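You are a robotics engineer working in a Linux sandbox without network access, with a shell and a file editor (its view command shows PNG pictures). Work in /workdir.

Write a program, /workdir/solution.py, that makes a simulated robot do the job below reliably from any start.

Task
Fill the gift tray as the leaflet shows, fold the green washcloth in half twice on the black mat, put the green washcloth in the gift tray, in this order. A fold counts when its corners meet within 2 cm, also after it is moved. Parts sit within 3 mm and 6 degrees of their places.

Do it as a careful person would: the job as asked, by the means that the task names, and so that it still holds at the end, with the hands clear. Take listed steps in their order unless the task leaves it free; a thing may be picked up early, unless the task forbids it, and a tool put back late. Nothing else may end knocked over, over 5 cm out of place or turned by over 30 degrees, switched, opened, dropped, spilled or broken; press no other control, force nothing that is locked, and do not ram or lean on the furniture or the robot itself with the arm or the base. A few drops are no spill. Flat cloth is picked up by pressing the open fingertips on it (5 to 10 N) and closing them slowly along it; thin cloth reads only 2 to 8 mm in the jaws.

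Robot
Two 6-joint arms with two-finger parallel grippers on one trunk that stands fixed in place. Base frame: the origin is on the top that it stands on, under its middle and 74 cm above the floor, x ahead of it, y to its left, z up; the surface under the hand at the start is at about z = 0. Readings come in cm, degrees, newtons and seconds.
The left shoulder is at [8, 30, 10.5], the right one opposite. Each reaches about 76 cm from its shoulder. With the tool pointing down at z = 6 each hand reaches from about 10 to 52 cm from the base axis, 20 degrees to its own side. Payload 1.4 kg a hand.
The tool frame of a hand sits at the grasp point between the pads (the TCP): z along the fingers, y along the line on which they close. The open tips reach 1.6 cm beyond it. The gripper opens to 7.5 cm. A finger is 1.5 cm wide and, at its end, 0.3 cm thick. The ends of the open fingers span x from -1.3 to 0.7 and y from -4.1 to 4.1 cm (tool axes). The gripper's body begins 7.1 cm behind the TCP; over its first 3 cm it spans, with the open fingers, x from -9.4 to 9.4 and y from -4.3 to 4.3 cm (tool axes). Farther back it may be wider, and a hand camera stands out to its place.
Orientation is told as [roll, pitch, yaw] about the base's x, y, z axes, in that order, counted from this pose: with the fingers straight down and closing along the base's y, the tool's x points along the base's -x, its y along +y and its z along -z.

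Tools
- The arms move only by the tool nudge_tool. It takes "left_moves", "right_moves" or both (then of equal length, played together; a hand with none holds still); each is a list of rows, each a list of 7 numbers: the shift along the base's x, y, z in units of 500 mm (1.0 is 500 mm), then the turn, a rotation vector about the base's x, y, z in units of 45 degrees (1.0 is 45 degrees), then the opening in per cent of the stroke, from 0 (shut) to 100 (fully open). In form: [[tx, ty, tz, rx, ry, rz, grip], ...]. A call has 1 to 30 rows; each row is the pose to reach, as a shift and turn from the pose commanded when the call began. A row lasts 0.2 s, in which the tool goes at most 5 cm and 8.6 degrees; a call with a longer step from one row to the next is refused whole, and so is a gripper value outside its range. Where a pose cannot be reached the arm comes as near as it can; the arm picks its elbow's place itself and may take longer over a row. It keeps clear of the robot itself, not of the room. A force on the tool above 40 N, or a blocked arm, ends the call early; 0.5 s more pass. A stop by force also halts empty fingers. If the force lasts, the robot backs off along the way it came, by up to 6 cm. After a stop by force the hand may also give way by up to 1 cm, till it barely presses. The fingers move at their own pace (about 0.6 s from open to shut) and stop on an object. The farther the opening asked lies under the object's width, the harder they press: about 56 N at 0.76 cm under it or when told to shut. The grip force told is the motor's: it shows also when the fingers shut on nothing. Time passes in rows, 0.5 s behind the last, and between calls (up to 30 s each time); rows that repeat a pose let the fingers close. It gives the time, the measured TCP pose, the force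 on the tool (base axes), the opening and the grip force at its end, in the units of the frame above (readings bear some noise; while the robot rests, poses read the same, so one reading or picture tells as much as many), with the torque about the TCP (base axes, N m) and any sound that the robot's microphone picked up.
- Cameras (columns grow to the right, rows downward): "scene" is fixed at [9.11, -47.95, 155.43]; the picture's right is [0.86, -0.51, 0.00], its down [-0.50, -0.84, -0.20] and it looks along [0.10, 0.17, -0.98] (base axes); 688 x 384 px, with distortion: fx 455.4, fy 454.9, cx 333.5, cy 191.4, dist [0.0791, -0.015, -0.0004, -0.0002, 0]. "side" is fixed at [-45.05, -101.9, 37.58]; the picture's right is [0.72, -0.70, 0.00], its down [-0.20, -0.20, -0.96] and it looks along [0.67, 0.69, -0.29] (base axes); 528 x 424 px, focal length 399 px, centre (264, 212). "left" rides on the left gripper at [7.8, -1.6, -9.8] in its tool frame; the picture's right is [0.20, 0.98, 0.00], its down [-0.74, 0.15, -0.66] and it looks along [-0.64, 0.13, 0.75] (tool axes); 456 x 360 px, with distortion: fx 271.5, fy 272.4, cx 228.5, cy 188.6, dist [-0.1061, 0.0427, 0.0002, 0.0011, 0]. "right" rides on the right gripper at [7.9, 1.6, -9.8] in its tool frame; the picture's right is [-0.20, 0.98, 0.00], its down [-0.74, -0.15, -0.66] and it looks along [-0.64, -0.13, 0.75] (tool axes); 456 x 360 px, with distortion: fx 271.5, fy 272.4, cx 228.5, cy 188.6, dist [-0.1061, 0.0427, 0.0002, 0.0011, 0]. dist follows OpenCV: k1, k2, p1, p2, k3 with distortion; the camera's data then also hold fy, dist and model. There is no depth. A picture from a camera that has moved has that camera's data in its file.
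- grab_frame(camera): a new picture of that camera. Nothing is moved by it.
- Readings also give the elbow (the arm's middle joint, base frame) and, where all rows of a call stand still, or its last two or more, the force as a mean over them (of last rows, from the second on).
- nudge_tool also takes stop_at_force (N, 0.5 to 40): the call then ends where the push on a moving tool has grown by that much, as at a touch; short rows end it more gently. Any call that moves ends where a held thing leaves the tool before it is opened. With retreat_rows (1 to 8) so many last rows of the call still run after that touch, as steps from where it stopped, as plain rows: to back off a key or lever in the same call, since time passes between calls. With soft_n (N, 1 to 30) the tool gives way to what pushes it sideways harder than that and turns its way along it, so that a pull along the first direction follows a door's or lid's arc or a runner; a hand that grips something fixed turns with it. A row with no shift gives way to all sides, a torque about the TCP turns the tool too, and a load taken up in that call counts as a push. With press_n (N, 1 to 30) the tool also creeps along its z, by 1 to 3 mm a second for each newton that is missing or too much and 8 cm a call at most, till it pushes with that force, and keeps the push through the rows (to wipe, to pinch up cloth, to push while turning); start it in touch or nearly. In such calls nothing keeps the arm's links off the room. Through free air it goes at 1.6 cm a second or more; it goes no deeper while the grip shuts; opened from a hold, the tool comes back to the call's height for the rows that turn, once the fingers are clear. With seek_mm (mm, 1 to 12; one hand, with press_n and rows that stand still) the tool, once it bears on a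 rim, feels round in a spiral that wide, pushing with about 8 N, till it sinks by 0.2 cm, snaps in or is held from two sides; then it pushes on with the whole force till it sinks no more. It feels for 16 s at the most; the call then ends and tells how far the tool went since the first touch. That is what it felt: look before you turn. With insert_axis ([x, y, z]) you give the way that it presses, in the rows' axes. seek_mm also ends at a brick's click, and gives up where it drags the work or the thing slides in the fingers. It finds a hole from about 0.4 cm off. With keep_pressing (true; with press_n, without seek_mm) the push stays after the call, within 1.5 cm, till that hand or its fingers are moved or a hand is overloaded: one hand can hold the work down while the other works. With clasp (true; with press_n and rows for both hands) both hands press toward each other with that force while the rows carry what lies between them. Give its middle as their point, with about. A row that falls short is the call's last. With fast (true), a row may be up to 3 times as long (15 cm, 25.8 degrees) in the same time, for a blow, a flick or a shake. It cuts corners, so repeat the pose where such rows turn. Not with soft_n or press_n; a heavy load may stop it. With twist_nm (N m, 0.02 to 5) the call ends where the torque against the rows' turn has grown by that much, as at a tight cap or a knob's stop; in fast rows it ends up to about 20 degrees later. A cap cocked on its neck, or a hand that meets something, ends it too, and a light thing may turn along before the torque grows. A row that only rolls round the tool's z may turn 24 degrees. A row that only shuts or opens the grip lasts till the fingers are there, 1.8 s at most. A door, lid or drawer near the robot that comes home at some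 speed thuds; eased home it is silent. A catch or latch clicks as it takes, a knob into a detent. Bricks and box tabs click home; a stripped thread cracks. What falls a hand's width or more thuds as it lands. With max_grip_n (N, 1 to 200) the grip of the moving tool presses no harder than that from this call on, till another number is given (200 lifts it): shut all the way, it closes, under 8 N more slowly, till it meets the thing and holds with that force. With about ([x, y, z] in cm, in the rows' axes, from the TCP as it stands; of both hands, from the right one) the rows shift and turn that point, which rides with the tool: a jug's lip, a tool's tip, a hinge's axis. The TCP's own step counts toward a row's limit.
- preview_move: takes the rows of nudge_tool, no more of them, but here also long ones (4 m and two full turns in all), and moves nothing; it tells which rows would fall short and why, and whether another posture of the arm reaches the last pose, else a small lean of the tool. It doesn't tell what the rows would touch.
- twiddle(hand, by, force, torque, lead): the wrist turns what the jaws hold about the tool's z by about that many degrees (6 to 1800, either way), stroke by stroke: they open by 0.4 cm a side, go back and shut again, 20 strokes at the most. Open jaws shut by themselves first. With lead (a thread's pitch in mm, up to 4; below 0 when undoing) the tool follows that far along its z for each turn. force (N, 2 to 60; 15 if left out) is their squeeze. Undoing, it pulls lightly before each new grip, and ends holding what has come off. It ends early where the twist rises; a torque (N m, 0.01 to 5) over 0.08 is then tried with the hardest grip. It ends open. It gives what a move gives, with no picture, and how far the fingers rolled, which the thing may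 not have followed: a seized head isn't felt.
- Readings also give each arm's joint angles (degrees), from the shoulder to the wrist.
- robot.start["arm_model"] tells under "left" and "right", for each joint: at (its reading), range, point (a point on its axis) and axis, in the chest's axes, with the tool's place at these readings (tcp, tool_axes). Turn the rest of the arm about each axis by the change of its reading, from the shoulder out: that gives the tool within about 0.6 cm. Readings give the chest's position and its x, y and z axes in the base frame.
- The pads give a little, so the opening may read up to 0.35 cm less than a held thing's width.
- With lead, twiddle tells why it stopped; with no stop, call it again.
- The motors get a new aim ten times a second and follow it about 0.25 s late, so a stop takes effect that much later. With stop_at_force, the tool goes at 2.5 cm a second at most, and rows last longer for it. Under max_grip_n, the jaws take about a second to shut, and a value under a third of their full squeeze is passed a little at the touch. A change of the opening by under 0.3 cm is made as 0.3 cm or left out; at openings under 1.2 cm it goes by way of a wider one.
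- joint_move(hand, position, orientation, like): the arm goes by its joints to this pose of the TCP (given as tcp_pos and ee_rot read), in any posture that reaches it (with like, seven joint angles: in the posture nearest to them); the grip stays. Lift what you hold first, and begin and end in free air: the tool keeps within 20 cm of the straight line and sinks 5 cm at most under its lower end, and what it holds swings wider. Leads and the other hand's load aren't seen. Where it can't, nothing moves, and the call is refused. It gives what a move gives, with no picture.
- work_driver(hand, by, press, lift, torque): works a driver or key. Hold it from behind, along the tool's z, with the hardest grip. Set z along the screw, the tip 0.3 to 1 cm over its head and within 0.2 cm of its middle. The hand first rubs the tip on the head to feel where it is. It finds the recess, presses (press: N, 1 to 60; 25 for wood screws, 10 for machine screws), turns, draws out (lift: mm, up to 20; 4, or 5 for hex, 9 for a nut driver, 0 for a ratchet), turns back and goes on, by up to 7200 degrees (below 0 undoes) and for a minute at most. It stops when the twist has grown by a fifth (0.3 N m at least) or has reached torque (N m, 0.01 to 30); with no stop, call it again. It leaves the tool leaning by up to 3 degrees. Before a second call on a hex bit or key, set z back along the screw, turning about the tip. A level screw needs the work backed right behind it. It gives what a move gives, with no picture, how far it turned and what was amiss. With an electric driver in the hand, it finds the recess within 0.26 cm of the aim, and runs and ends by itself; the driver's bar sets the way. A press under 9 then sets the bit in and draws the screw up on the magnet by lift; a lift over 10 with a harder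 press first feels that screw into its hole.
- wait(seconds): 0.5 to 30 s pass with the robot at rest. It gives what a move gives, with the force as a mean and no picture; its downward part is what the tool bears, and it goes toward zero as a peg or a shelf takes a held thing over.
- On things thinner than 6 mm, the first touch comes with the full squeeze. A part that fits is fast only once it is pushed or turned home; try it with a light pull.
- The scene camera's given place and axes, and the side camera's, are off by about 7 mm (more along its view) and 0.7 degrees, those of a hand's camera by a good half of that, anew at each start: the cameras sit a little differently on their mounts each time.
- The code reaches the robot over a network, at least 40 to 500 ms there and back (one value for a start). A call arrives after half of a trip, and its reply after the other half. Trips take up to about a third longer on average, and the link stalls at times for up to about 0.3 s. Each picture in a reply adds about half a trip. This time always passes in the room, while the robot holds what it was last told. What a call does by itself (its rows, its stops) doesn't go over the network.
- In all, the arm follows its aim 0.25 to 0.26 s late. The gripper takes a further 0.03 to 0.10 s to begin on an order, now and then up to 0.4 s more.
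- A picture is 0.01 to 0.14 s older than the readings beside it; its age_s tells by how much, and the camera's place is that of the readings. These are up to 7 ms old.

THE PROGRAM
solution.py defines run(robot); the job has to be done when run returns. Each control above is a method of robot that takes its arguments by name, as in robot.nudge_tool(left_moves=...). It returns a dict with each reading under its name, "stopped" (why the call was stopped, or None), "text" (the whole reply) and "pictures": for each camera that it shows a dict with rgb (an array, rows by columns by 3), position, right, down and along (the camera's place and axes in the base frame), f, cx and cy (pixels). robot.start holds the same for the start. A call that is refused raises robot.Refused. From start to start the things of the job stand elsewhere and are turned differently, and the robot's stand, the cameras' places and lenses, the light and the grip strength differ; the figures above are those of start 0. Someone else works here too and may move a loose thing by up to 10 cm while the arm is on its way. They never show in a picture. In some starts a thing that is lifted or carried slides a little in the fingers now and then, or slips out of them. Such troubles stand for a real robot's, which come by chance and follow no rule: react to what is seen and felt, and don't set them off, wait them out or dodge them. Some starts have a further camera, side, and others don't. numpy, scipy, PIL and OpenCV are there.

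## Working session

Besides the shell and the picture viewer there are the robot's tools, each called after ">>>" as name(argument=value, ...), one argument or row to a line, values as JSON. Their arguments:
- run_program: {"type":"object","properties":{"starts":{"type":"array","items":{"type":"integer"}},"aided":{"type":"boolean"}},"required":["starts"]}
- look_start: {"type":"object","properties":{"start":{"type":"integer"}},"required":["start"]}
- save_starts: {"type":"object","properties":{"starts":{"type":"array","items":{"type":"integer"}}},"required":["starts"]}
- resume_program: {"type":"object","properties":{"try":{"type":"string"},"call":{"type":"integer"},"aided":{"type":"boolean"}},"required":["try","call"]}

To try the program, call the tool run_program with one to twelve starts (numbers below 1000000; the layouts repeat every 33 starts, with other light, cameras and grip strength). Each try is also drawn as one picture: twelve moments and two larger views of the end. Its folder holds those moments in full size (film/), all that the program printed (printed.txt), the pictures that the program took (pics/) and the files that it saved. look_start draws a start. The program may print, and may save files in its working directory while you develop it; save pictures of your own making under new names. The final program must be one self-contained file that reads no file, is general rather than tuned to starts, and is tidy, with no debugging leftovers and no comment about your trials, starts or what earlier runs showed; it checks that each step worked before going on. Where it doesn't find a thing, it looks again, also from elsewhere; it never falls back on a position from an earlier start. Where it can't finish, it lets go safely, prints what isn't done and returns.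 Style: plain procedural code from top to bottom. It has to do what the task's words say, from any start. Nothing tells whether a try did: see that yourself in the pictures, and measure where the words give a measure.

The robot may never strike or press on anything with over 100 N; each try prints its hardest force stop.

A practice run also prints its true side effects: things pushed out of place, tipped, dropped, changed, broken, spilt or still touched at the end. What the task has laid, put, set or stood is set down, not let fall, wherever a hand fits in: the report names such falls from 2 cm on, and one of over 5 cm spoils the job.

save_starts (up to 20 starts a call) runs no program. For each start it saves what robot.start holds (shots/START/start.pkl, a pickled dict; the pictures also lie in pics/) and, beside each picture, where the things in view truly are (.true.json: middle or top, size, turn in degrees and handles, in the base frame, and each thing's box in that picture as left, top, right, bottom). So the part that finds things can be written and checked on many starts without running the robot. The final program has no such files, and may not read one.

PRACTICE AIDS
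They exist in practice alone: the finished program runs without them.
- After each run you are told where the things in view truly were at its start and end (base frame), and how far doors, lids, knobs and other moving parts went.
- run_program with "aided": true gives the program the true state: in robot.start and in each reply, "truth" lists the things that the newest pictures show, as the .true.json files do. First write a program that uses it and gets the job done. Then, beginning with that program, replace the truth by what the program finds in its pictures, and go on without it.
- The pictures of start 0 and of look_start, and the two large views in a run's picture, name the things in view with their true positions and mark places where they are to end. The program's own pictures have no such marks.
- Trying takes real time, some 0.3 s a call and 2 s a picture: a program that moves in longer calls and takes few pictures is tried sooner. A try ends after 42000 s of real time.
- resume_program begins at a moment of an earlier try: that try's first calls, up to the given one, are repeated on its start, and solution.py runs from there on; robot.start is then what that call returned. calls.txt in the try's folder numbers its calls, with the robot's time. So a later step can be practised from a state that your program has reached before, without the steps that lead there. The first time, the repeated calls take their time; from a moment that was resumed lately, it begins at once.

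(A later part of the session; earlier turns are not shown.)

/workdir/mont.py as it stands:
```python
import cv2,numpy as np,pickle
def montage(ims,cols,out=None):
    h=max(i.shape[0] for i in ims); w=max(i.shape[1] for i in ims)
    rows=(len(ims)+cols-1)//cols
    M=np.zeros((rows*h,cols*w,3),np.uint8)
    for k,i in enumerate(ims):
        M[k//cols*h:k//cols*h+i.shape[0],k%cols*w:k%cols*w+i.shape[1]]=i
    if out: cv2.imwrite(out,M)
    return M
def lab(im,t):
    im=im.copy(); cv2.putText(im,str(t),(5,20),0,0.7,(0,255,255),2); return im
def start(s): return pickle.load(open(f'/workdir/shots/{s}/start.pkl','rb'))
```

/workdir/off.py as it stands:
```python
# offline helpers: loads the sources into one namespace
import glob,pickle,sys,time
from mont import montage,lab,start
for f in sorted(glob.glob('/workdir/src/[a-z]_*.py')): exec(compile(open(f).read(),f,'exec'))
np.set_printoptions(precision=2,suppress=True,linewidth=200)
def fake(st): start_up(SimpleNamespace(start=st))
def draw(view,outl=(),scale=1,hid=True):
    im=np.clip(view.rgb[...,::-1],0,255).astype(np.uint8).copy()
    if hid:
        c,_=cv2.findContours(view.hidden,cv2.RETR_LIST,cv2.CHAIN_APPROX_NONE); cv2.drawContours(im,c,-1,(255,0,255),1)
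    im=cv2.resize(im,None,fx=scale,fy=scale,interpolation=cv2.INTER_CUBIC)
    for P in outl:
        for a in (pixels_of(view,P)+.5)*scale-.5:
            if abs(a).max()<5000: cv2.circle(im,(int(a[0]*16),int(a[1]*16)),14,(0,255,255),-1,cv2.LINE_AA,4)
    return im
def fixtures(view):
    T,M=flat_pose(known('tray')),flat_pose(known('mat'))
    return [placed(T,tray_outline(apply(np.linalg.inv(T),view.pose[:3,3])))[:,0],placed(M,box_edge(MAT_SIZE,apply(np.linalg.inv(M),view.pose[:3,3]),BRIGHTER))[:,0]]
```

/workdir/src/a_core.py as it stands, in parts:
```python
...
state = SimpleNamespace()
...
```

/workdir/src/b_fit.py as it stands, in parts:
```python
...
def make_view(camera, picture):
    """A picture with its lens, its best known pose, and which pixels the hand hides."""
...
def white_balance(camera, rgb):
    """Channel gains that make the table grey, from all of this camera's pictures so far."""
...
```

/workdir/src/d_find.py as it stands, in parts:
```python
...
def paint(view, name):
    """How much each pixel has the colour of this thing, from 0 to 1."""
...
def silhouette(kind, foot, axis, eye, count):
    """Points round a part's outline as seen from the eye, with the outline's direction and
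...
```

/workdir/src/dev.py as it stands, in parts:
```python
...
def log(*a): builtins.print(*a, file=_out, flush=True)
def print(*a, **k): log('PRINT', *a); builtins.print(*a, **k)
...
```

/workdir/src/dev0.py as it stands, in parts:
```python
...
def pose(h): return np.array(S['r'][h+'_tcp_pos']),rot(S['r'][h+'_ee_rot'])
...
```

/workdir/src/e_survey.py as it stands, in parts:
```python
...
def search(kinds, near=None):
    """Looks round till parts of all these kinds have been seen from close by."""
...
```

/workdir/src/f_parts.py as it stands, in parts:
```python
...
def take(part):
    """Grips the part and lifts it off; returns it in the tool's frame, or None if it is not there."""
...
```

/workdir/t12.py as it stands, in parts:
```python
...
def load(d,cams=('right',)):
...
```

>>> run_program(
  starts=[0,1,10,19],
  aided=true,
)

```text
start 0: the program ran to its end; ended at 432 s after 257 calls; force stops 0; side effects: none; picture: runs/011_start0/film.png
truly, at the start (base frame, cm): votive glass middle [7.7, -47.7, 1.8], turned 134.0 degrees; pink votive candle middle [33.8, -69.8, 3.4], turned -14.0 degrees; votive glass middle [26.7, -51.7, 1.8], turned -12.0 degrees; cream votive candle middle [0.6, -60.6, 3.4], turned -79.0 degrees; votive glass middle [47.1, -71.1, 1.8], turned 94.0 degrees; purple votive candle middle [42.2, -52.3, 3.4], turned -54.0 degrees; votive glass middle [55.6, -55.0, 1.8], turned 164.0 degrees; blue votive candle middle [17.2, -70.5, 3.4], turned 107.0 degrees; green washcloth middle [29.9, 1.4, 0.6], its own corners [[14.9, 15.6, 0.6], [15.6, -12.5, 0.6], [44.0, -12.3, 0.6], [43.3, 15.8, 0.6]], 100% lying open; black mat top [29.8, 1.5, 0.3], turned -90.0 degrees; gift tray top [28.8, -28.4, 0.6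], turned -90.0 degrees; probe thermometer middle [9.4, -80.0, 0.9], turned 0.0 degrees; jar lid middle [12.2, -88.8, 8.4], turned -150.0 degrees; candle jar middle [12.2, -88.8, 4.5], turned -150.0 degrees; gift tray middle [28.8, -32.0, 1.4], turned -90.0 degrees; copper tray middle [9.5, -89.5, 0.7], turned -88.0 degrees
truly, at the end (base frame, cm): votive glass middle [38.2, -42.2, 3.4], turned -144.0 degrees; pink votive candle middle [20.3, -40.9, 5.5], turned 36.0 degrees; votive glass middle [20.3, -41.0, 3.4], turned 29.0 degrees; cream votive candle middle [26.2, -41.3, 5.5], turned 15.0 degrees; votive glass middle [26.2, -41.4, 3.4], turned 130.0 degrees; purple votive candle middle [32.2, -41.7, 5.5], turned -27.0 degrees; votive glass middle [32.2, -41.8, 3.4], turned -167.0 degrees; blue votive candle middle [38.1, -42.2, 5.5], turned -176.0 degrees; green washcloth middle [29.9, 1.4, 0.6], its own corners [[14.9, 15.6, 0.6], [15.6, -12.5, 0.6], [44.0, -12.3, 0.6], [43.3, 15.8, 0.6]], 100% lying open; black mat top [29.8, 1.5, 0.3], turned -90.0 degrees; gift tray top [30.3, -27.8, 0.6], turned -94.0 degrees; gift tray middle [30.0, -31.3, 1.4], turned -94.0 degrees; hot plate plug middle [76.2, 23.0, 6.2], turned 90.0 degrees; leaflet middle [56.7, -24.8, 13.3], turned -91.0 degrees; probe thermometer middle [9.4, -80.0, 0.9], turned 0.0 degrees; hot plate cord middle [79.4, 14.6, 0.8]
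truly, parts that move: unit button slides from 0 (shut) to 1 (open) mm: -0 at the start, -0 to -0 on the way, -0 at the end; hold button slides from 0 (shut) to 1 (open) mm: -0 at the start, -0 to -0 on the way, -0 at the end; power button slides from 0 (shut) to 1 (open) mm: -0 at the start, -0 to -0 on the way, -0 at the end

start 1: the program ran to its end; ended at 336 s after 196 calls; force stops 0; side effects: none; picture: runs/011_start1/film.png
truly, at the start (base frame, cm): votive glass middle [18.6, -61.1, 1.8], turned -178.0 degrees; pink votive candle middle [31.1, -53.9, 3.4], turned 78.0 degrees; votive glass middle [23.5, -53.9, 1.8], turned -2.0 degrees; cream votive candle middle [37.6, -67.9, 3.4], turned 59.0 degrees; votive glass middle [4.7, -63.2, 1.8], turned 134.0 degrees; purple votive candle middle [21.5, -70.1, 3.4], turned 135.0 degrees; votive glass middle [49.9, -67.6, 1.8], turned 126.0 degrees; blue votive candle middle [44.4, -54.1, 3.4], turned 150.0 degrees; green washcloth middle [29.9, 1.4, 0.6], its own corners [[14.9, 15.6, 0.6], [15.6, -12.5, 0.6], [44.0, -12.3, 0.6], [43.3, 15.8, 0.6]], 100% lying open; black mat top [29.8, 1.5, 0.3], turned -90.0 degrees; gift tray top [28.8, -28.4, 0.6], turned -90.0 degrees; probe thermometer middle [9.4, -80.0, 0.9], turned 0.0 degrees; jar lid middle [12.2, -88.8, 8.4], turned -150.0 degrees; candle jar middle [12.2, -88.8, 4.5], turned -150.0 degrees; copper tray middle [9.5, -89.5, 0.7], turned -88.0 degrees; plastic beaker middle [4.9, -90.0, 3.5], turned -58.0 degrees
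truly, at the end (base frame, cm): votive glass middle [31.8, -42.3, 3.4], turned -101.0 degrees; pink votive candle middle [19.7, -42.2, 5.5], turned 122.0 degrees; votive glass middle [19.8, -42.2, 3.4], turned 1.0 degrees; cream votive candle middle [25.7, -42.2, 5.5], turned 101.0 degrees; votive glass middle [37.8, -42.2, 3.4], turned -138.0 degrees; purple votive candle middle [31.7, -42.3, 5.5], turned -155.0 degrees; votive glass middle [25.8, -42.2, 3.4], turned 158.0 degrees; blue votive candle middle [37.7, -42.1, 5.5], turned 163.0 degrees; green washcloth middle [29.9, 1.4, 0.6], its own corners [[14.9, 15.6, 0.6], [15.6, -12.5, 0.6], [44.0, -12.3, 0.6], [43.3, 15.8, 0.6]], 100% lying open; black mat top [29.8, 1.5, 0.3], turned -90.0 degrees; gift tray top [28.9, -28.4, 0.6], turned -90.0 degrees; gift tray middle [28.9, -32.0, 1.4], turned -90.0 degrees; leaflet middle [56.7, -25.0, 13.3], turned -90.0 degrees; probe thermometer middle [9.4, -80.0, 0.9], turned 0.0 degrees
truly, parts that move: unit button slides from 0 (shut) to 1 (open) mm: -0 at the start, -0 to -0 on the way, -0 at the end; hold button slides from 0 (shut) to 1 (open) mm: -0 at the start, -0 to -0 on the way, -0 at the end; power button slides from 0 (shut) to 1 (open) mm: -0 at the start, -0 to -0 on the way, -0 at the end

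start 10: the program ran to its end; ended at 441 s after 257 calls; force stops 0; side effects: none; picture: runs/011_start10/film.png
truly, at the start (base frame, cm): votive glass middle [20.8, -64.0, 1.8], turned 147.0 degrees; pink votive candle middle [41.6, -61.8, 3.4], turned -100.0 degrees; votive glass middle [16.6, -54.9, 1.8], turned -114.0 degrees; cream votive candle middle [6.9, -48.9, 3.4], turned 20.0 degrees; votive glass middle [30.2, -51.2, 1.8], turned -49.0 degrees; purple votive candle middle [63.3, -56.8, 3.4], turned 91.0 degrees; votive glass middle [47.2, -53.3, 1.8], turned -33.0 degrees; blue votive candle middle [32.9, -65.4, 3.4], turned 155.0 degrees; green washcloth middle [29.9, 1.4, 0.6], its own corners [[14.9, 15.6, 0.6], [15.6, -12.5, 0.6], [44.0, -12.3, 0.6], [43.3, 15.8, 0.6]], 100% lying open; black mat top [29.8, 1.5, 0.3], turned -90.0 degrees; gift tray top [28.8, -28.4, 0.6], turned -90.0 degrees; probe thermometer middle [9.4, -80.0, 0.9], turned 0.0 degrees; jar lid middle [12.2, -88.8, 8.4], turned -150.0 degrees; candle jar middle [12.2, -88.8, 4.5], turned -150.0 degrees; copper tray middle [9.5, -89.5, 0.7], turned -88.0 degrees; plastic beaker middle [4.9, -90.0, 3.5], turned -58.0 degrees
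truly, at the end (base frame, cm): votive glass middle [32.1, -42.9, 3.4], turned -144.0 degrees; pink votive candle middle [20.2, -42.6, 5.5], turned -49.0 degrees; votive glass middle [20.2, -42.6, 3.4], turned -40.0 degrees; cream votive candle middle [26.1, -42.8, 5.5], turned 105.0 degrees; votive glass middle [26.2, -42.8, 3.4], turned -9.0 degrees; purple votive candle middle [32.0, -42.9, 5.5], turned 104.0 degrees; votive glass middle [38.2, -42.9, 3.4], turned -7.0 degrees; blue votive candle middle [39.7, -43.2, 7.3], turned -146.0 degrees; green washcloth middle [29.9, 1.4, 0.6], its own corners [[14.9, 15.6, 0.6], [15.6, -12.5, 0.6], [44.0, -12.3, 0.6], [43.3, 15.8, 0.6]], 100% lying open; black mat top [29.8, 1.5, 0.3], turned -90.0 degrees; gift tray top [29.4, -29.0, 0.6], turned -91.0 degrees; gift tray middle [29.3, -32.6, 1.4], turned -91.0 degrees; hot plate plug middle [76.2, 23.0, 6.2], turned 90.0 degrees; leaflet middle [56.6, -24.6, 13.3], turned -90.0 degrees; probe thermometer middle [9.4, -80.0, 0.9], turned 0.0 degrees; hot plate cord middle [79.4, 14.6, 0.8]
truly, parts that move: unit button slides from 0 (shut) to 1 (open) mm: -0 at the start, -0 to -0 on the way, -0 at the end; hold button slides from 0 (shut) to 1 (open) mm: -0 at the start, -0 to -0 on the way, -0 at the end; power button slides from 0 (shut) to 1 (open) mm: -0 at the start, -0 to -0 on the way, -0 at the end

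start 19: the program ran to its end; ended at 233 s after 114 calls; force stops 0; side effects: none; picture: runs/011_start19/film.png
truly, at the start (base frame, cm): votive glass middle [35.7, -24.2, 1.8], turned 9.0 degrees; pink votive candle middle [19.0, -39.6, 3.4], turned 53.0 degrees; votive glass middle [44.7, -40.7, 1.8], turned -91.0 degrees; cream votive candle middle [49.3, -26.6, 3.4], turned 111.0 degrees; votive glass middle [24.9, -22.3, 1.8], turned 18.0 degrees; purple votive candle middle [16.7, -24.6, 3.4], turned 151.0 degrees; votive glass middle [11.7, -13.1, 1.8], turned 172.0 degrees; blue votive candle middle [-4.0, -13.9, 3.4], turned -118.0 degrees; green washcloth middle [29.9, 31.4, 0.6], its own corners [[14.9, 45.6, 0.6], [15.6, 17.5, 0.6], [44.0, 17.7, 0.6], [43.3, 45.8, 0.6]], 100% lying open; black mat top [29.8, 31.5, 0.3], turned -90.0 degrees; gift tray top [28.8, 1.6, 0.6], turned -90.0 degrees; gift tray middle [28.8, -2.0, 1.4], turned -90.0 degrees; leaflet middle [56.7, 5.0, 13.3], turned -90.0 degrees; waxed wick middle [72.0, -30.7, 6.5], turned 90.0 degrees; waxed wick middle [72.0, -25.9, 6.5], turned 90.0 degrees; waxed wick middle [72.0, -35.5, 6.5], turned 90.0 degrees
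truly, at the end (base frame, cm): votive glass middle [35.7, -24.2, 1.8], turned 9.0 degrees; pink votive candle middle [19.0, -39.6, 3.4], turned 53.0 degrees; votive glass middle [44.7, -40.7, 1.8], turned -91.0 degrees; cream votive candle middle [49.3, -26.6, 3.4], turned 111.0 degrees; votive glass middle [37.8, -12.3, 3.4], turned -15.0 degrees; purple votive candle middle [16.7, -24.6, 3.4], turned 151.0 degrees; votive glass middle [11.7, -13.1, 1.8], turned 172.0 degrees; blue votive candle middle [-4.0, -13.9, 3.4], turned -118.0 degrees; green washcloth middle [29.9, 31.4, 0.6], its own corners [[14.9, 45.6, 0.6], [15.6, 17.5, 0.6], [44.0, 17.7, 0.6], [43.3, 45.8, 0.6]], 100% lying open; black mat top [29.8, 31.5, 0.3], turned -90.0 degrees; gift tray top [28.8, 1.6, 0.6], turned -90.0 degrees; gift tray middle [28.8, -2.0, 1.4], turned -90.0 degrees; leaflet middle [56.7, 5.0, 13.3], turned -90.0 degrees; probe thermometer middle [9.4, -50.0, 0.9], turned 0.0 degrees; hot plate cord middle [79.4, 44.6, 0.8]
truly, parts that move: power button slides from 0 (shut) to 1 (open) mm: -0 at the start, -0 to -0 on the way, -0 at the end; unit button slides from 0 (shut) to 1 (open) mm: -0 at the start, -0 to -0 on the way, -0 at the end; hold button slides from 0 (shut) to 1 (open) mm: -0 at the start, -0 to -0 on the way, -0 at the end
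not done: the glass is not in its place
```

```bash
cd /workdir; grep -v '^#' runs/011_start0/out.txt | cut -c1-170 | head -75
```

```text
took glass [ 26.5  -52.25   0.  ] None
took glass [  7.14 -48.17   0.  ] (array([0.09, 0.  , 3.07]), array([ -4.53,  -0.  , -57.12]))
bring glass miss [-0.11 -0.06  1.63] axis [ 0.42  0.76 57.29] held [ 0.19 -0.07  2.89] [ -5.21   0.54 -57.06] share 0.87 reg 1.00 95
bring glass miss [ 0.08  0.06 -0.2 ] axis [-0.66  0.8  57.29] held [ 0.14 -0.13  2.92] [ -4.14   1.39 -57.13] share 0.85 reg 1.00 86
bring glass miss [-0.    0.01 -0.09] axis [-0.89  0.71 57.29] held [ 0.13 -0.14  2.92] [ -3.55   2.03 -57.15] share 0.83 reg 1.00 85
lowered glass depth 2.01 left 0.15
placed glass (array([ 0.11, -0.14,  0.05]), array([-1.5 ,  2.43, 57.23]), np.float64(0.5666666666666667))
took glass [ 55.44 -55.66   0.  ] (array([1.34, 0.  , 2.82]), array([-24.29,   0.  , -51.9 ]))
bring glass miss [-0.68 -0.16  1.56] axis [ 4.21  1.68 57.12] held [ 1.52 -0.01  2.28] [-27.64   1.69 -50.16] share 0.56 reg 0.81 64
bring glass miss [0.03 0.09 0.32] axis [-1.9  -0.89 57.26] held [ 1.47 -0.    2.03] [-26.     0.44 -51.06] share 0.50 reg 0.80 53
bring glass miss [-0.01  0.12  0.24] axis [-0.62 -0.88 57.29] held [ 1.47 -0.    2.03] [-26.     0.44 -51.06] share 0.50 reg 0.71 49
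bring glass miss [0.25 0.03 0.29] axis [-3.43  1.18 57.19] held [ 1.31 -0.06  1.92] [-22.95   1.41 -52.49] share 0.51 reg 0.72 44
bring glass miss [0.26 0.03 0.62] axis [-1.27  0.56 57.28] held [ 1.25 -0.02  1.57] [-22.66   1.87 -52.6 ] share 0.52 reg 0.80 51
lowered glass depth 1.32 left 1.32
sought left 1.36
placed glass (array([ 0.2 , -0.2 , -0.03]), array([ 1.33,  0.49, 57.28]), np.float64(0.8764044943820225))
took glass [ 29.05 -31.77   0.6 ] (array([0.33, 0.  , 3.36]), array([ -5.12,   0.  , -57.07]))
bring glass miss [ 0.13 -0.14  1.41] axis [ 0.19  0.32 57.3 ] held [0.33 0.   3.36] [ -5.12   0.   -57.07] share 0.72 reg 0.98 91
bring glass miss [-0.31  0.05 -0.21] axis [-3.   -1.95 57.19] held [0.65 0.08 3.57] [ -1.76  -1.97 -57.24] share 0.57 reg 0.96 70
bring glass miss [ 0.37 -0.14 -0.24] axis [-2.43  2.14 57.21] held [ 0.19 -0.11  3.42] [  0.3    0.45 -57.3 ] share 0.59 reg 1.00 86
bring glass miss [ 0.15 -0.02  0.32] axis [-0.61  2.82 57.23] held [ 0.19 -0.11  3.26] [  0.97   2.96 -57.21] share 0.67 reg 1.00 87
bring glass miss [ 0.06 -0.   -0.06] axis [ 0.04  0.17 57.3 ] held [ 0.19 -0.11  3.26] [  0.97   2.96 -57.21] share 0.67 reg 1.00 83
lowered glass depth 2.04 left 0.17
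placed glass None
took glass [ 46.72 -71.84   0.  ] (array([1.31, 0.  , 2.85]), array([-27.84,  -0.  , -50.08]))
bring glass miss [-0.63  0.1   1.05] axis [ 0.12  0.31 57.3 ] held [ 1.69 -0.02  2.63] [-27.44  -0.14 -50.3 ] share 0.85 reg 0.98 40
bring glass miss [0.02 0.09 0.37] axis [-8.13  3.41 56.62] held [ 1.56 -0.01  2.24] [-19.35   1.48 -53.91] share 0.68 reg 0.95 35
bring glass miss [ 0.07 -0.08 -0.02] axis [-0.88  0.14 57.29] held [ 1.56 -0.01  2.24] [-19.35   1.48 -53.91] share 0.68 reg 0.76 32
bring glass miss [ 0.08 -0.05  0.04] axis [-0.13  0.05 57.3 ] held [ 1.56 -0.01  2.24] [-19.35   1.48 -53.91] share 0.68 reg 0.62 25
lowered glass depth 0.74 left 0.70
sought left 0.49
placed glass (array([ 0.22, -0.34, -0.16]), array([ 0.09, -0.23, 57.3 ]), np.float64(0.9))
took glass [ 29.68 -31.33   0.6 ] (array([0.26, 0.  , 3.16]), array([ -4.88,  -0.  , -57.09]))
bring glass miss [ 0.13 -0.09  1.29] axis [ 0.14  0.35 57.3 ] held [0.26 0.   3.16] [ -4.88  -0.   -57.09] share 0.73 reg 0.94 91
bring glass miss [-0.16  0.02  0.48] axis [ 3.69 -2.01 57.15] held [ 0.33 -0.01  2.79] [ -8.84  -1.65 -56.59] share 0.68 reg 0.99 96
bring glass miss [-0.51  0.08 -0.08] axis [ 0.15  2.1  57.26] held [0.7  0.   2.57] [ -8.48   0.94 -56.66] share 0.66 reg 0.94 72
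bring glass miss [ 0.33  0.11 -0.19] axis [ 0.42 -2.18 57.26] held [ 0.34 -0.01  2.77] [ -9.18  -1.62 -56.54] share 0.72 reg 0.92 92
bring glass miss [ 0.15 -0.1   0.06] axis [-0.16 -0.08 57.3 ] held [ 0.36 -0.01  2.74] [ -9.32  -1.02 -56.53] share 0.76 reg 0.93 85
lowered glass depth 2.16 left 0.45
placed glass None
took glass [ 26.5  -52.25   0.  ] None
took glass [ 26.22 -52.19   0.  ] (array([0.22, 0.  , 3.04]), array([ -4.71,   0.  , -57.11]))
bring glass miss [-0.04 -0.12  1.38] axis [-0.54 -0.12 57.3 ] held [0.22 0.   3.04] [ -4.71   0.   -57.11] share 0.80 reg 0.96 95
bring glass miss [0.16 0.19 0.09] axis [-0.13 -0.1  57.3 ] held [0.22 0.   3.04] [ -4.71   0.   -57.11] share 0.80 reg 0.91 84
bring glass miss [-0.51  0.09  0.08] axis [-0.79  2.81 57.23] held [ 0.78 -0.01  2.8 ] [ -3.72   2.87 -57.11] share 0.52 reg 0.99 82
bring glass miss [-0.22 -0.07 -0.24] axis [ 0.67  0.51 57.29] held [ 0.78 -0.01  2.8 ] [ -3.72   2.87 -57.11] share 0.52 reg 0.99 81
bring glass miss [ 0.48 -0.07 -0.22] axis [ 2.85 -3.88 57.1 ] held [ 0.31 -0.02  3.01] [ -6.75  -0.72 -56.9 ] share 0.70 reg 0.95 97
lowered glass depth 1.88 left -0.23
placed glass None
took blue [ 16.57 -71.3    0.  ] (array([0.5 , 0.  , 5.51]), array([ -4.23,  -0.  , -57.14]))
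bring blue miss [ 0.14 -0.37  1.66] axis [-2.63  2.2  57.2 ] held [ 0.25 -0.18  4.86] [ -0.77   1.72 -57.27] share 0.71 reg 1.00 57
bring blue miss [-0.    0.1   0.61] axis [-4.85  0.99 57.09] held [ 0.32 -0.14  4.56] [  3.32   2.26 -57.16] share 0.76 reg 1.00 61
bring blue miss [0.13 0.01 0.01] axis [-1.91  0.2  57.27] held [ 0.37 -0.13  4.4 ] [  4.96   2.61 -57.02] share 0.77 reg 1.00 58
bring blue miss [ 0.01 -0.04 -0.03] axis [-0.7  -0.26 57.3 ] held [ 0.37 -0.12  4.36] [  5.61   2.47 -56.97] share 0.79 reg 1.00 58
lowered blue depth 3.77 left 1.15
sought left 0.67
placed blue (array([ 0.6 , -0.13,  0.06]), array([-10.25,   2.96,  56.3 ]), np.float64(0.5555555555555556))
took purple [ 42.04 -52.97   0.  ] (array([0.39, 0.  , 5.34]), array([ -3.98,   0.  , -57.16]))
bring purple miss [-0.12 -0.19  1.34] axis [-5.81  2.21 56.96] held [ 0.29 -0.11  4.9 ] [  2.67   1.57 -57.22] share 0.78 reg 1.00 64
bring purple miss [0.07 0.07 0.2 ] axis [-3.21  0.46 57.21] held [ 0.33 -0.09  4.71] [  4.92   1.77 -57.06] share 0.73 reg 0.98 58
bring purple miss [0.08 0.04 0.  ] axis [-0.21 -0.14 57.3 ] held [ 0.35 -0.1   4.68] [  5.03   1.97 -57.04] share 0.77 reg 0.98 57
lowered purple depth 3.80 left 1.12
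sought left 0.34
placed purple (array([ 0.74, -0.46, -0.55]), array([-7.34,  4.94, 56.61]), np.float64(0.6777777777777778))
took cream [ -0.15 -61.1    0.  ] (array([0.66, 0.  , 5.51]), array([ -5.33,  -0.  , -57.05]))
bring cream miss [ 0.21 -0.17  1.75] axis [ 0.88  2.3  57.25] held [ 0.5  -0.1   4.85] [ -5.52   2.42 -56.98] share 0.68 reg 0.98 63
bring cream miss [-0.02  0.16  0.05] axis [-3.21 -2.26 57.17] held [ 0.47 -0.07  4.81] [ -2.18  -0.43 -57.26] share 0.72 reg 0.80 49
bring cream miss [-0.12  0.02  0.21] axis [-1.26  1.7  57.26] held [ 0.59 -0.08  4.47] [ -1.4    1.58 -57.26] share 0.86 reg 0.96 55
bring cream miss [-0.09  0.07  0.11] axis [ 1.6  -0.6  57.27] held [ 0.66 -0.05  4.32] [ -3.1    0.66 -57.21] share 0.88 reg 1.00 58
bring cream miss [0.05 0.03 0.03] axis [-0.11  0.41 57.3 ] held [ 0.63 -0.06  4.37] [ -2.38   1.21 -57.24] share 0.89 reg 0.98 57
lowered cream depth 3.83 left 0.46
sought left 0.40
placed cream (array([ 1.34, -0.59, -0.39]), array([-14.13,   6.85,  55.11]), np.float64(0.5555555555555556))
took pink [ 33.45 -70.68   0.  ] (array([1.41, 0.  , 5.54]), array([-12.82,   0.  , -55.85]))
bring pink miss [-0.59 -0.04  1.56] axis [ 2.21 -1.76 57.23] held [ 1.43 -0.06  4.67] [-14.48  -1.92 -55.41] share 0.65 reg 0.77 53
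```

```bash
cd /workdir && sed -n '1,200p' runs/011_start19/out.txt | grep -v '^bring' | sed -n '8,75p' | sed 's/ F\[[^]]*\]//' | cut -c1-150
```

```text
#8 pic right look_from<search<fill_tray
#9 t=18.1 6r 6s  | r [34.37, -35.52, 12.94] [-2.3, 0.4, -8.6] g7.5  
#10 pic right look_from<search<fill_tray
#11 t=23.9 21r 13s  | r [-5.59, -43.34, 13.67] [-2.8, 7.7, -128.5] g7.5  
#12 pic right look_from<search<fill_tray
#13 t=28.8 17r 11s  | r [21.63, -40.62, 13.19] [-2.4, 9.5, -32.7] g7.5  
#14 pic right look_from<search<fill_tray
#15 t=31.2 5r 5s  | r [24.66, -33.7, 13.22] [-2.2, 9.1, -8.7] g7.5  
#16 pic right look_from<search<fill_tray
#17 t=33.8 5r 5s  | r [24.7, -26.13, 13.22] [-1.8, 9.1, 15.6] g7.5  
#18 pic right look_from<search<fill_tray
#19 t=36.5 5r 5s  | r [21.68, -19.29, 13.31] [-1.7, 8.9, 39.2] g7.5  
#20 pic right look_from<search<fill_tray
#21 t=39.2 5r 5s  | r [16.09, -14.19, 13.39] [-1.8, 8.7, 63.6] g7.5  
#22 pic right look_from<search<fill_tray
#23 t=43.7 14r 9s  | r [8.73, -12.05, 13.54] [-1.7, 8.8, 62.5] g7.5  
#24 pic right look_from<search<fill_tray
#25 t=50.8 26r 14s  | r [48.8, -20.14, 12.96] [-2.3, -10.6, 15.0] g7.5  
#26 pic right look_from<search<fill_tray
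#27 t=53.9 8r 6s  | r [49.11, -37.95, 12.41] [-2.9, -9.1, -8.7] g7.5  
#28 pic right look_from<search<fill_tray
#29 t=59.3 20r 12s  | r [15.5, -2.93, 13.21] [-1.9, 0.0, 75.2] g7.5  
#30 pic right look_from<search<fill_tray
#31 t=62.2 6r 6s  | r [25.47, -9.09, 13.27] [-2.0, 0.1, 51.1] g7.5  
#32 pic right look_from<search<fill_tray
#33 t=64.9 5r 6s  | r [32.29, -18.23, 13.11] [-2.2, 0.3, 27.2] g7.5  
#34 pic right look_from<search<fill_tray
#35 t=67.8 6r 7s  | r [34.95, -29.53, 12.98] [-2.5, 0.4, 3.4] g7.5  
#36 pic right look_from<search<fill_tray
#37 t=70.6 6r 5s  | r [32.64, -41.03, 12.94] [-2.8, 0.7, -20.9] g7.5  
#38 pic right look_from<search<fill_tray
#39 t=73.2 6r 6s  | r [19.05, -43.4, 13.14] [-3.2, 9.0, -44.8] g7.5  
#40 pic right look_from<search<fill_tray
#41 t=75.7 5r 5s  | r [23.2, -37.47, 13.18] [-2.6, 9.3, -20.9] g7.5  
#42 pic right look_from<search<fill_tray
#43 t=78.2 5r 5s  | r [24.93, -29.98, 13.2] [-2.3, 9.3, 3.5] g7.5  
#44 pic right look_from<search<fill_tray
#45 t=80.8 5r 5s  | r [23.44, -22.59, 13.22] [-2.0, 9.2, 27.4] g7.5  
#46 pic right look_from<search<fill_tray
#47 t=83.4 5r 5s  | r [19.1, -16.55, 13.36] [-1.7, 9.2, 51.2] g7.5  
#48 pic right look_from<search<fill_tray
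#49 t=86.1 5r 6s  | r [12.66, -12.74, 13.48] [-1.4, 8.7, 75.2] g7.5  
#50 pic right look_from<search<fill_tray
#51 t=93.7 28r 16s  | r [-1.74, -13.92, 13.92] [-2.5, 8.3, 148.2] g7.5  
#52 pic right look_from<search<fill_tray
#53 t=103.3 30r 20s  | r [33.14, -12.59, 25.24] [-7.1, -25.9, 46.2] g6.49  
#54 t=108.5 22r 12s  | r [44.14, -40.63, 7.7] [-2.8, -2.1, -13.8] g6.49  
#55 pic right take<seat<fill_tray
took glass [ 45.38 -40.25   0.  ] None
#56 t=113.0 8r 9s  | r [36.05, -24.43, 7.26] [-2.4, -1.8, 13.2] g6.49  
#57 pic right take<seat<fill_tray
took glass [ 36.56 -23.88   0.  ] None
#58 t=117.0 5r 8s  | r [25.27, -22.88, 7.85] [-2.1, -2.6, 24.4] g6.49  
#59 pic right take<seat<fill_tray
#60 t=119.8 6r 6s  | r [25.07, -22.76, 3.21] [-2.3, -2.7, 24.5] g6.49  
#61 t=120.8 1r 2s  | r [25.24, -22.82, 2.99] [-2.3, -2.5, 24.4] g6.49  
#62 t=123.1 3r 7s {'max_grip_n': 30} | r [25.21, -22.9, 2.87] [-2.3, -2.1, 24.3] g4.91  
took glass [ 25.08 -22.04   0.  ] (array([0.25, 0.  , 3.11]), array([ -4.94,   0.  , -57.09]))
#63 t=126.5 12r 12s  | r [38.1, -12.85, 8.04] [-3.0, -3.8, 2.3] g4.91  
#64 pic right see_held<bring<set_down
#65 t=128.3 2r 5s  | r [38.07, -12.75, 6.52] [-3.1, -3.6, 2.2] g4.91  
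#66 pic right see_held<bring<set_down
#67 t=129.9 1r 5s  | r [37.88, -12.59, 5.99] [-5.2, -5.1, 1.8] g4.91  
#68 pic right see_held<bring<set_down
#69 t=131.6 1r 5s  | r [38.1, -12.73, 6.1] [-4.2, -7.3, 2.0] g4.91  
#70 pic right see_held<bring<set_down
#71 t=133.4 1r 5s  | r [38.78, -12.91, 6.15] [-1.7, -4.4, 1.6] g4.91  
#72 pic right see_held<bring<set_down
```

```bash
cd /workdir && cat > rp.py <<'E'
from off import *
import re
def logs(d): return pickle.load(open(d+'/log.pkl','rb'))
def restore(L,e):
    fake(L[0]['start'])
    for x in L[1:]:
        if x is e: break
        if x['kind']=='pic' and x['cam']==e['cam'] and x['n']%3==0: white_balance(x['cam'],np.asarray(x['pic']['rgb'],np.float32))
    vars(state).update(pickle.loads(pickle.dumps(e['state']))); state.reading=e['r']
    return make_view(e['cam'],e['pic'])
def pics(L,who,cam='right'): return [e for e in L if e['kind']=='pic' and e['cam']==cam and re.search(who,e['who']+' #%d '%e['n'])]
def up(im): return im[::-1,::-1].copy()
E
python3 - <<'E'
from rp import *
L=logs('runs/011_start0'); P=pics(L,'see_held'); print([e['n'] for e in P])
ims=[lab(up(cv2.resize(e['pic']['rgb'][:,:,::-1],None,fx=1.3,fy=1.3,interpolation=cv2.INTER_CUBIC)),e['n']) for e in [P[i] for i in (1,4,9,24,28,32,36,41,-1)]]
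montage(ims,3,'v/a.png')
E
```

```text
[73, 75, 77, 88, 90, 92, 94, 96, 108, 110, 112, 114, 116, 126, 128, 130, 132, 144, 146, 148, 150, 152, 171, 173, 175, 177, 179, 192, 194, 196, 198, 210, 212, 214, 225, 227, 229, 231, 233, 244, 246, 248, 250, 252]
```

View /workdir/v/a.png

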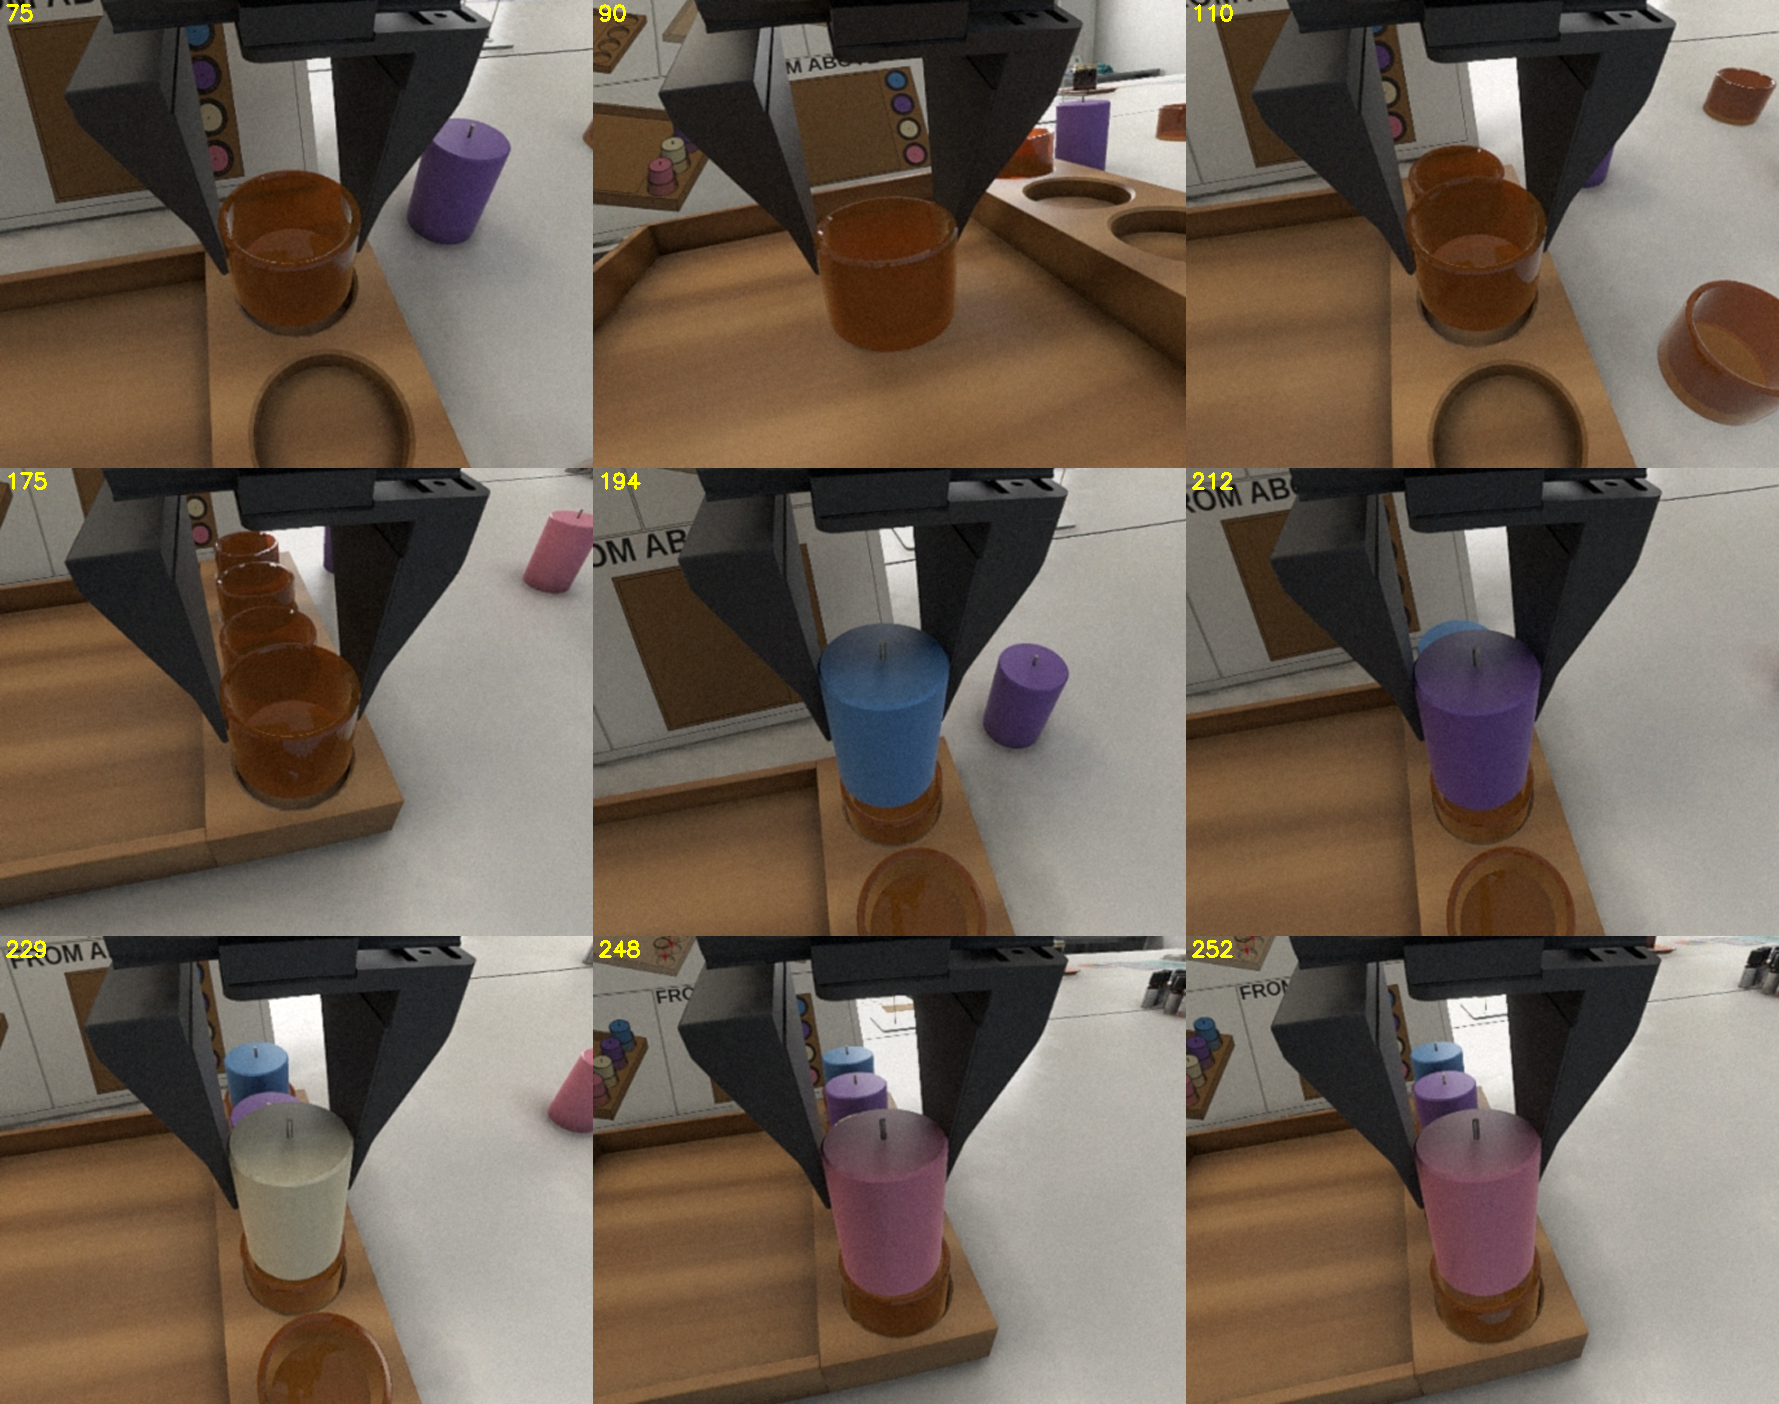

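```bash
cd /workdir && python3 - <<'E'
from rp import *
ims=[]
for d in ('runs/011_start0','runs/011_start19','runs/011_start10','runs/011_start1'):
    L=logs(d); txt=open(d+'/out.txt').read()
    ns=[int(n) for n in re.findall(r'#(\d+) pic right take.*\ntook \w+ \[.*\] None',txt)]; print(d,ns)
    for e in [e for e in pics(L,'take') if e['n'] in ns][:3]:
        v=restore(L,e); o=[silhouette(p.kind,p.foot,p.axis,v.pose[:3,3],14)[0] for p in state.parts]
        ims+=[lab(up(draw(v,o)),d[9:]+' %d'%e['n']),up(np.dstack([paint(v,'glass')*255]*3).astype(np.uint8))]
montage(ims,4,'v/a.png')
E
```

```text
runs/011_start0 [66, 161]
runs/011_start19 [55, 57, 80, 82, 86, 90, 94, 98, 102, 106, 110, 114]
runs/011_start10 [64, 66, 68, 70, 114, 138, 178, 180, 182, 184, 186, 188]
runs/011_start1 [67, 101]
```

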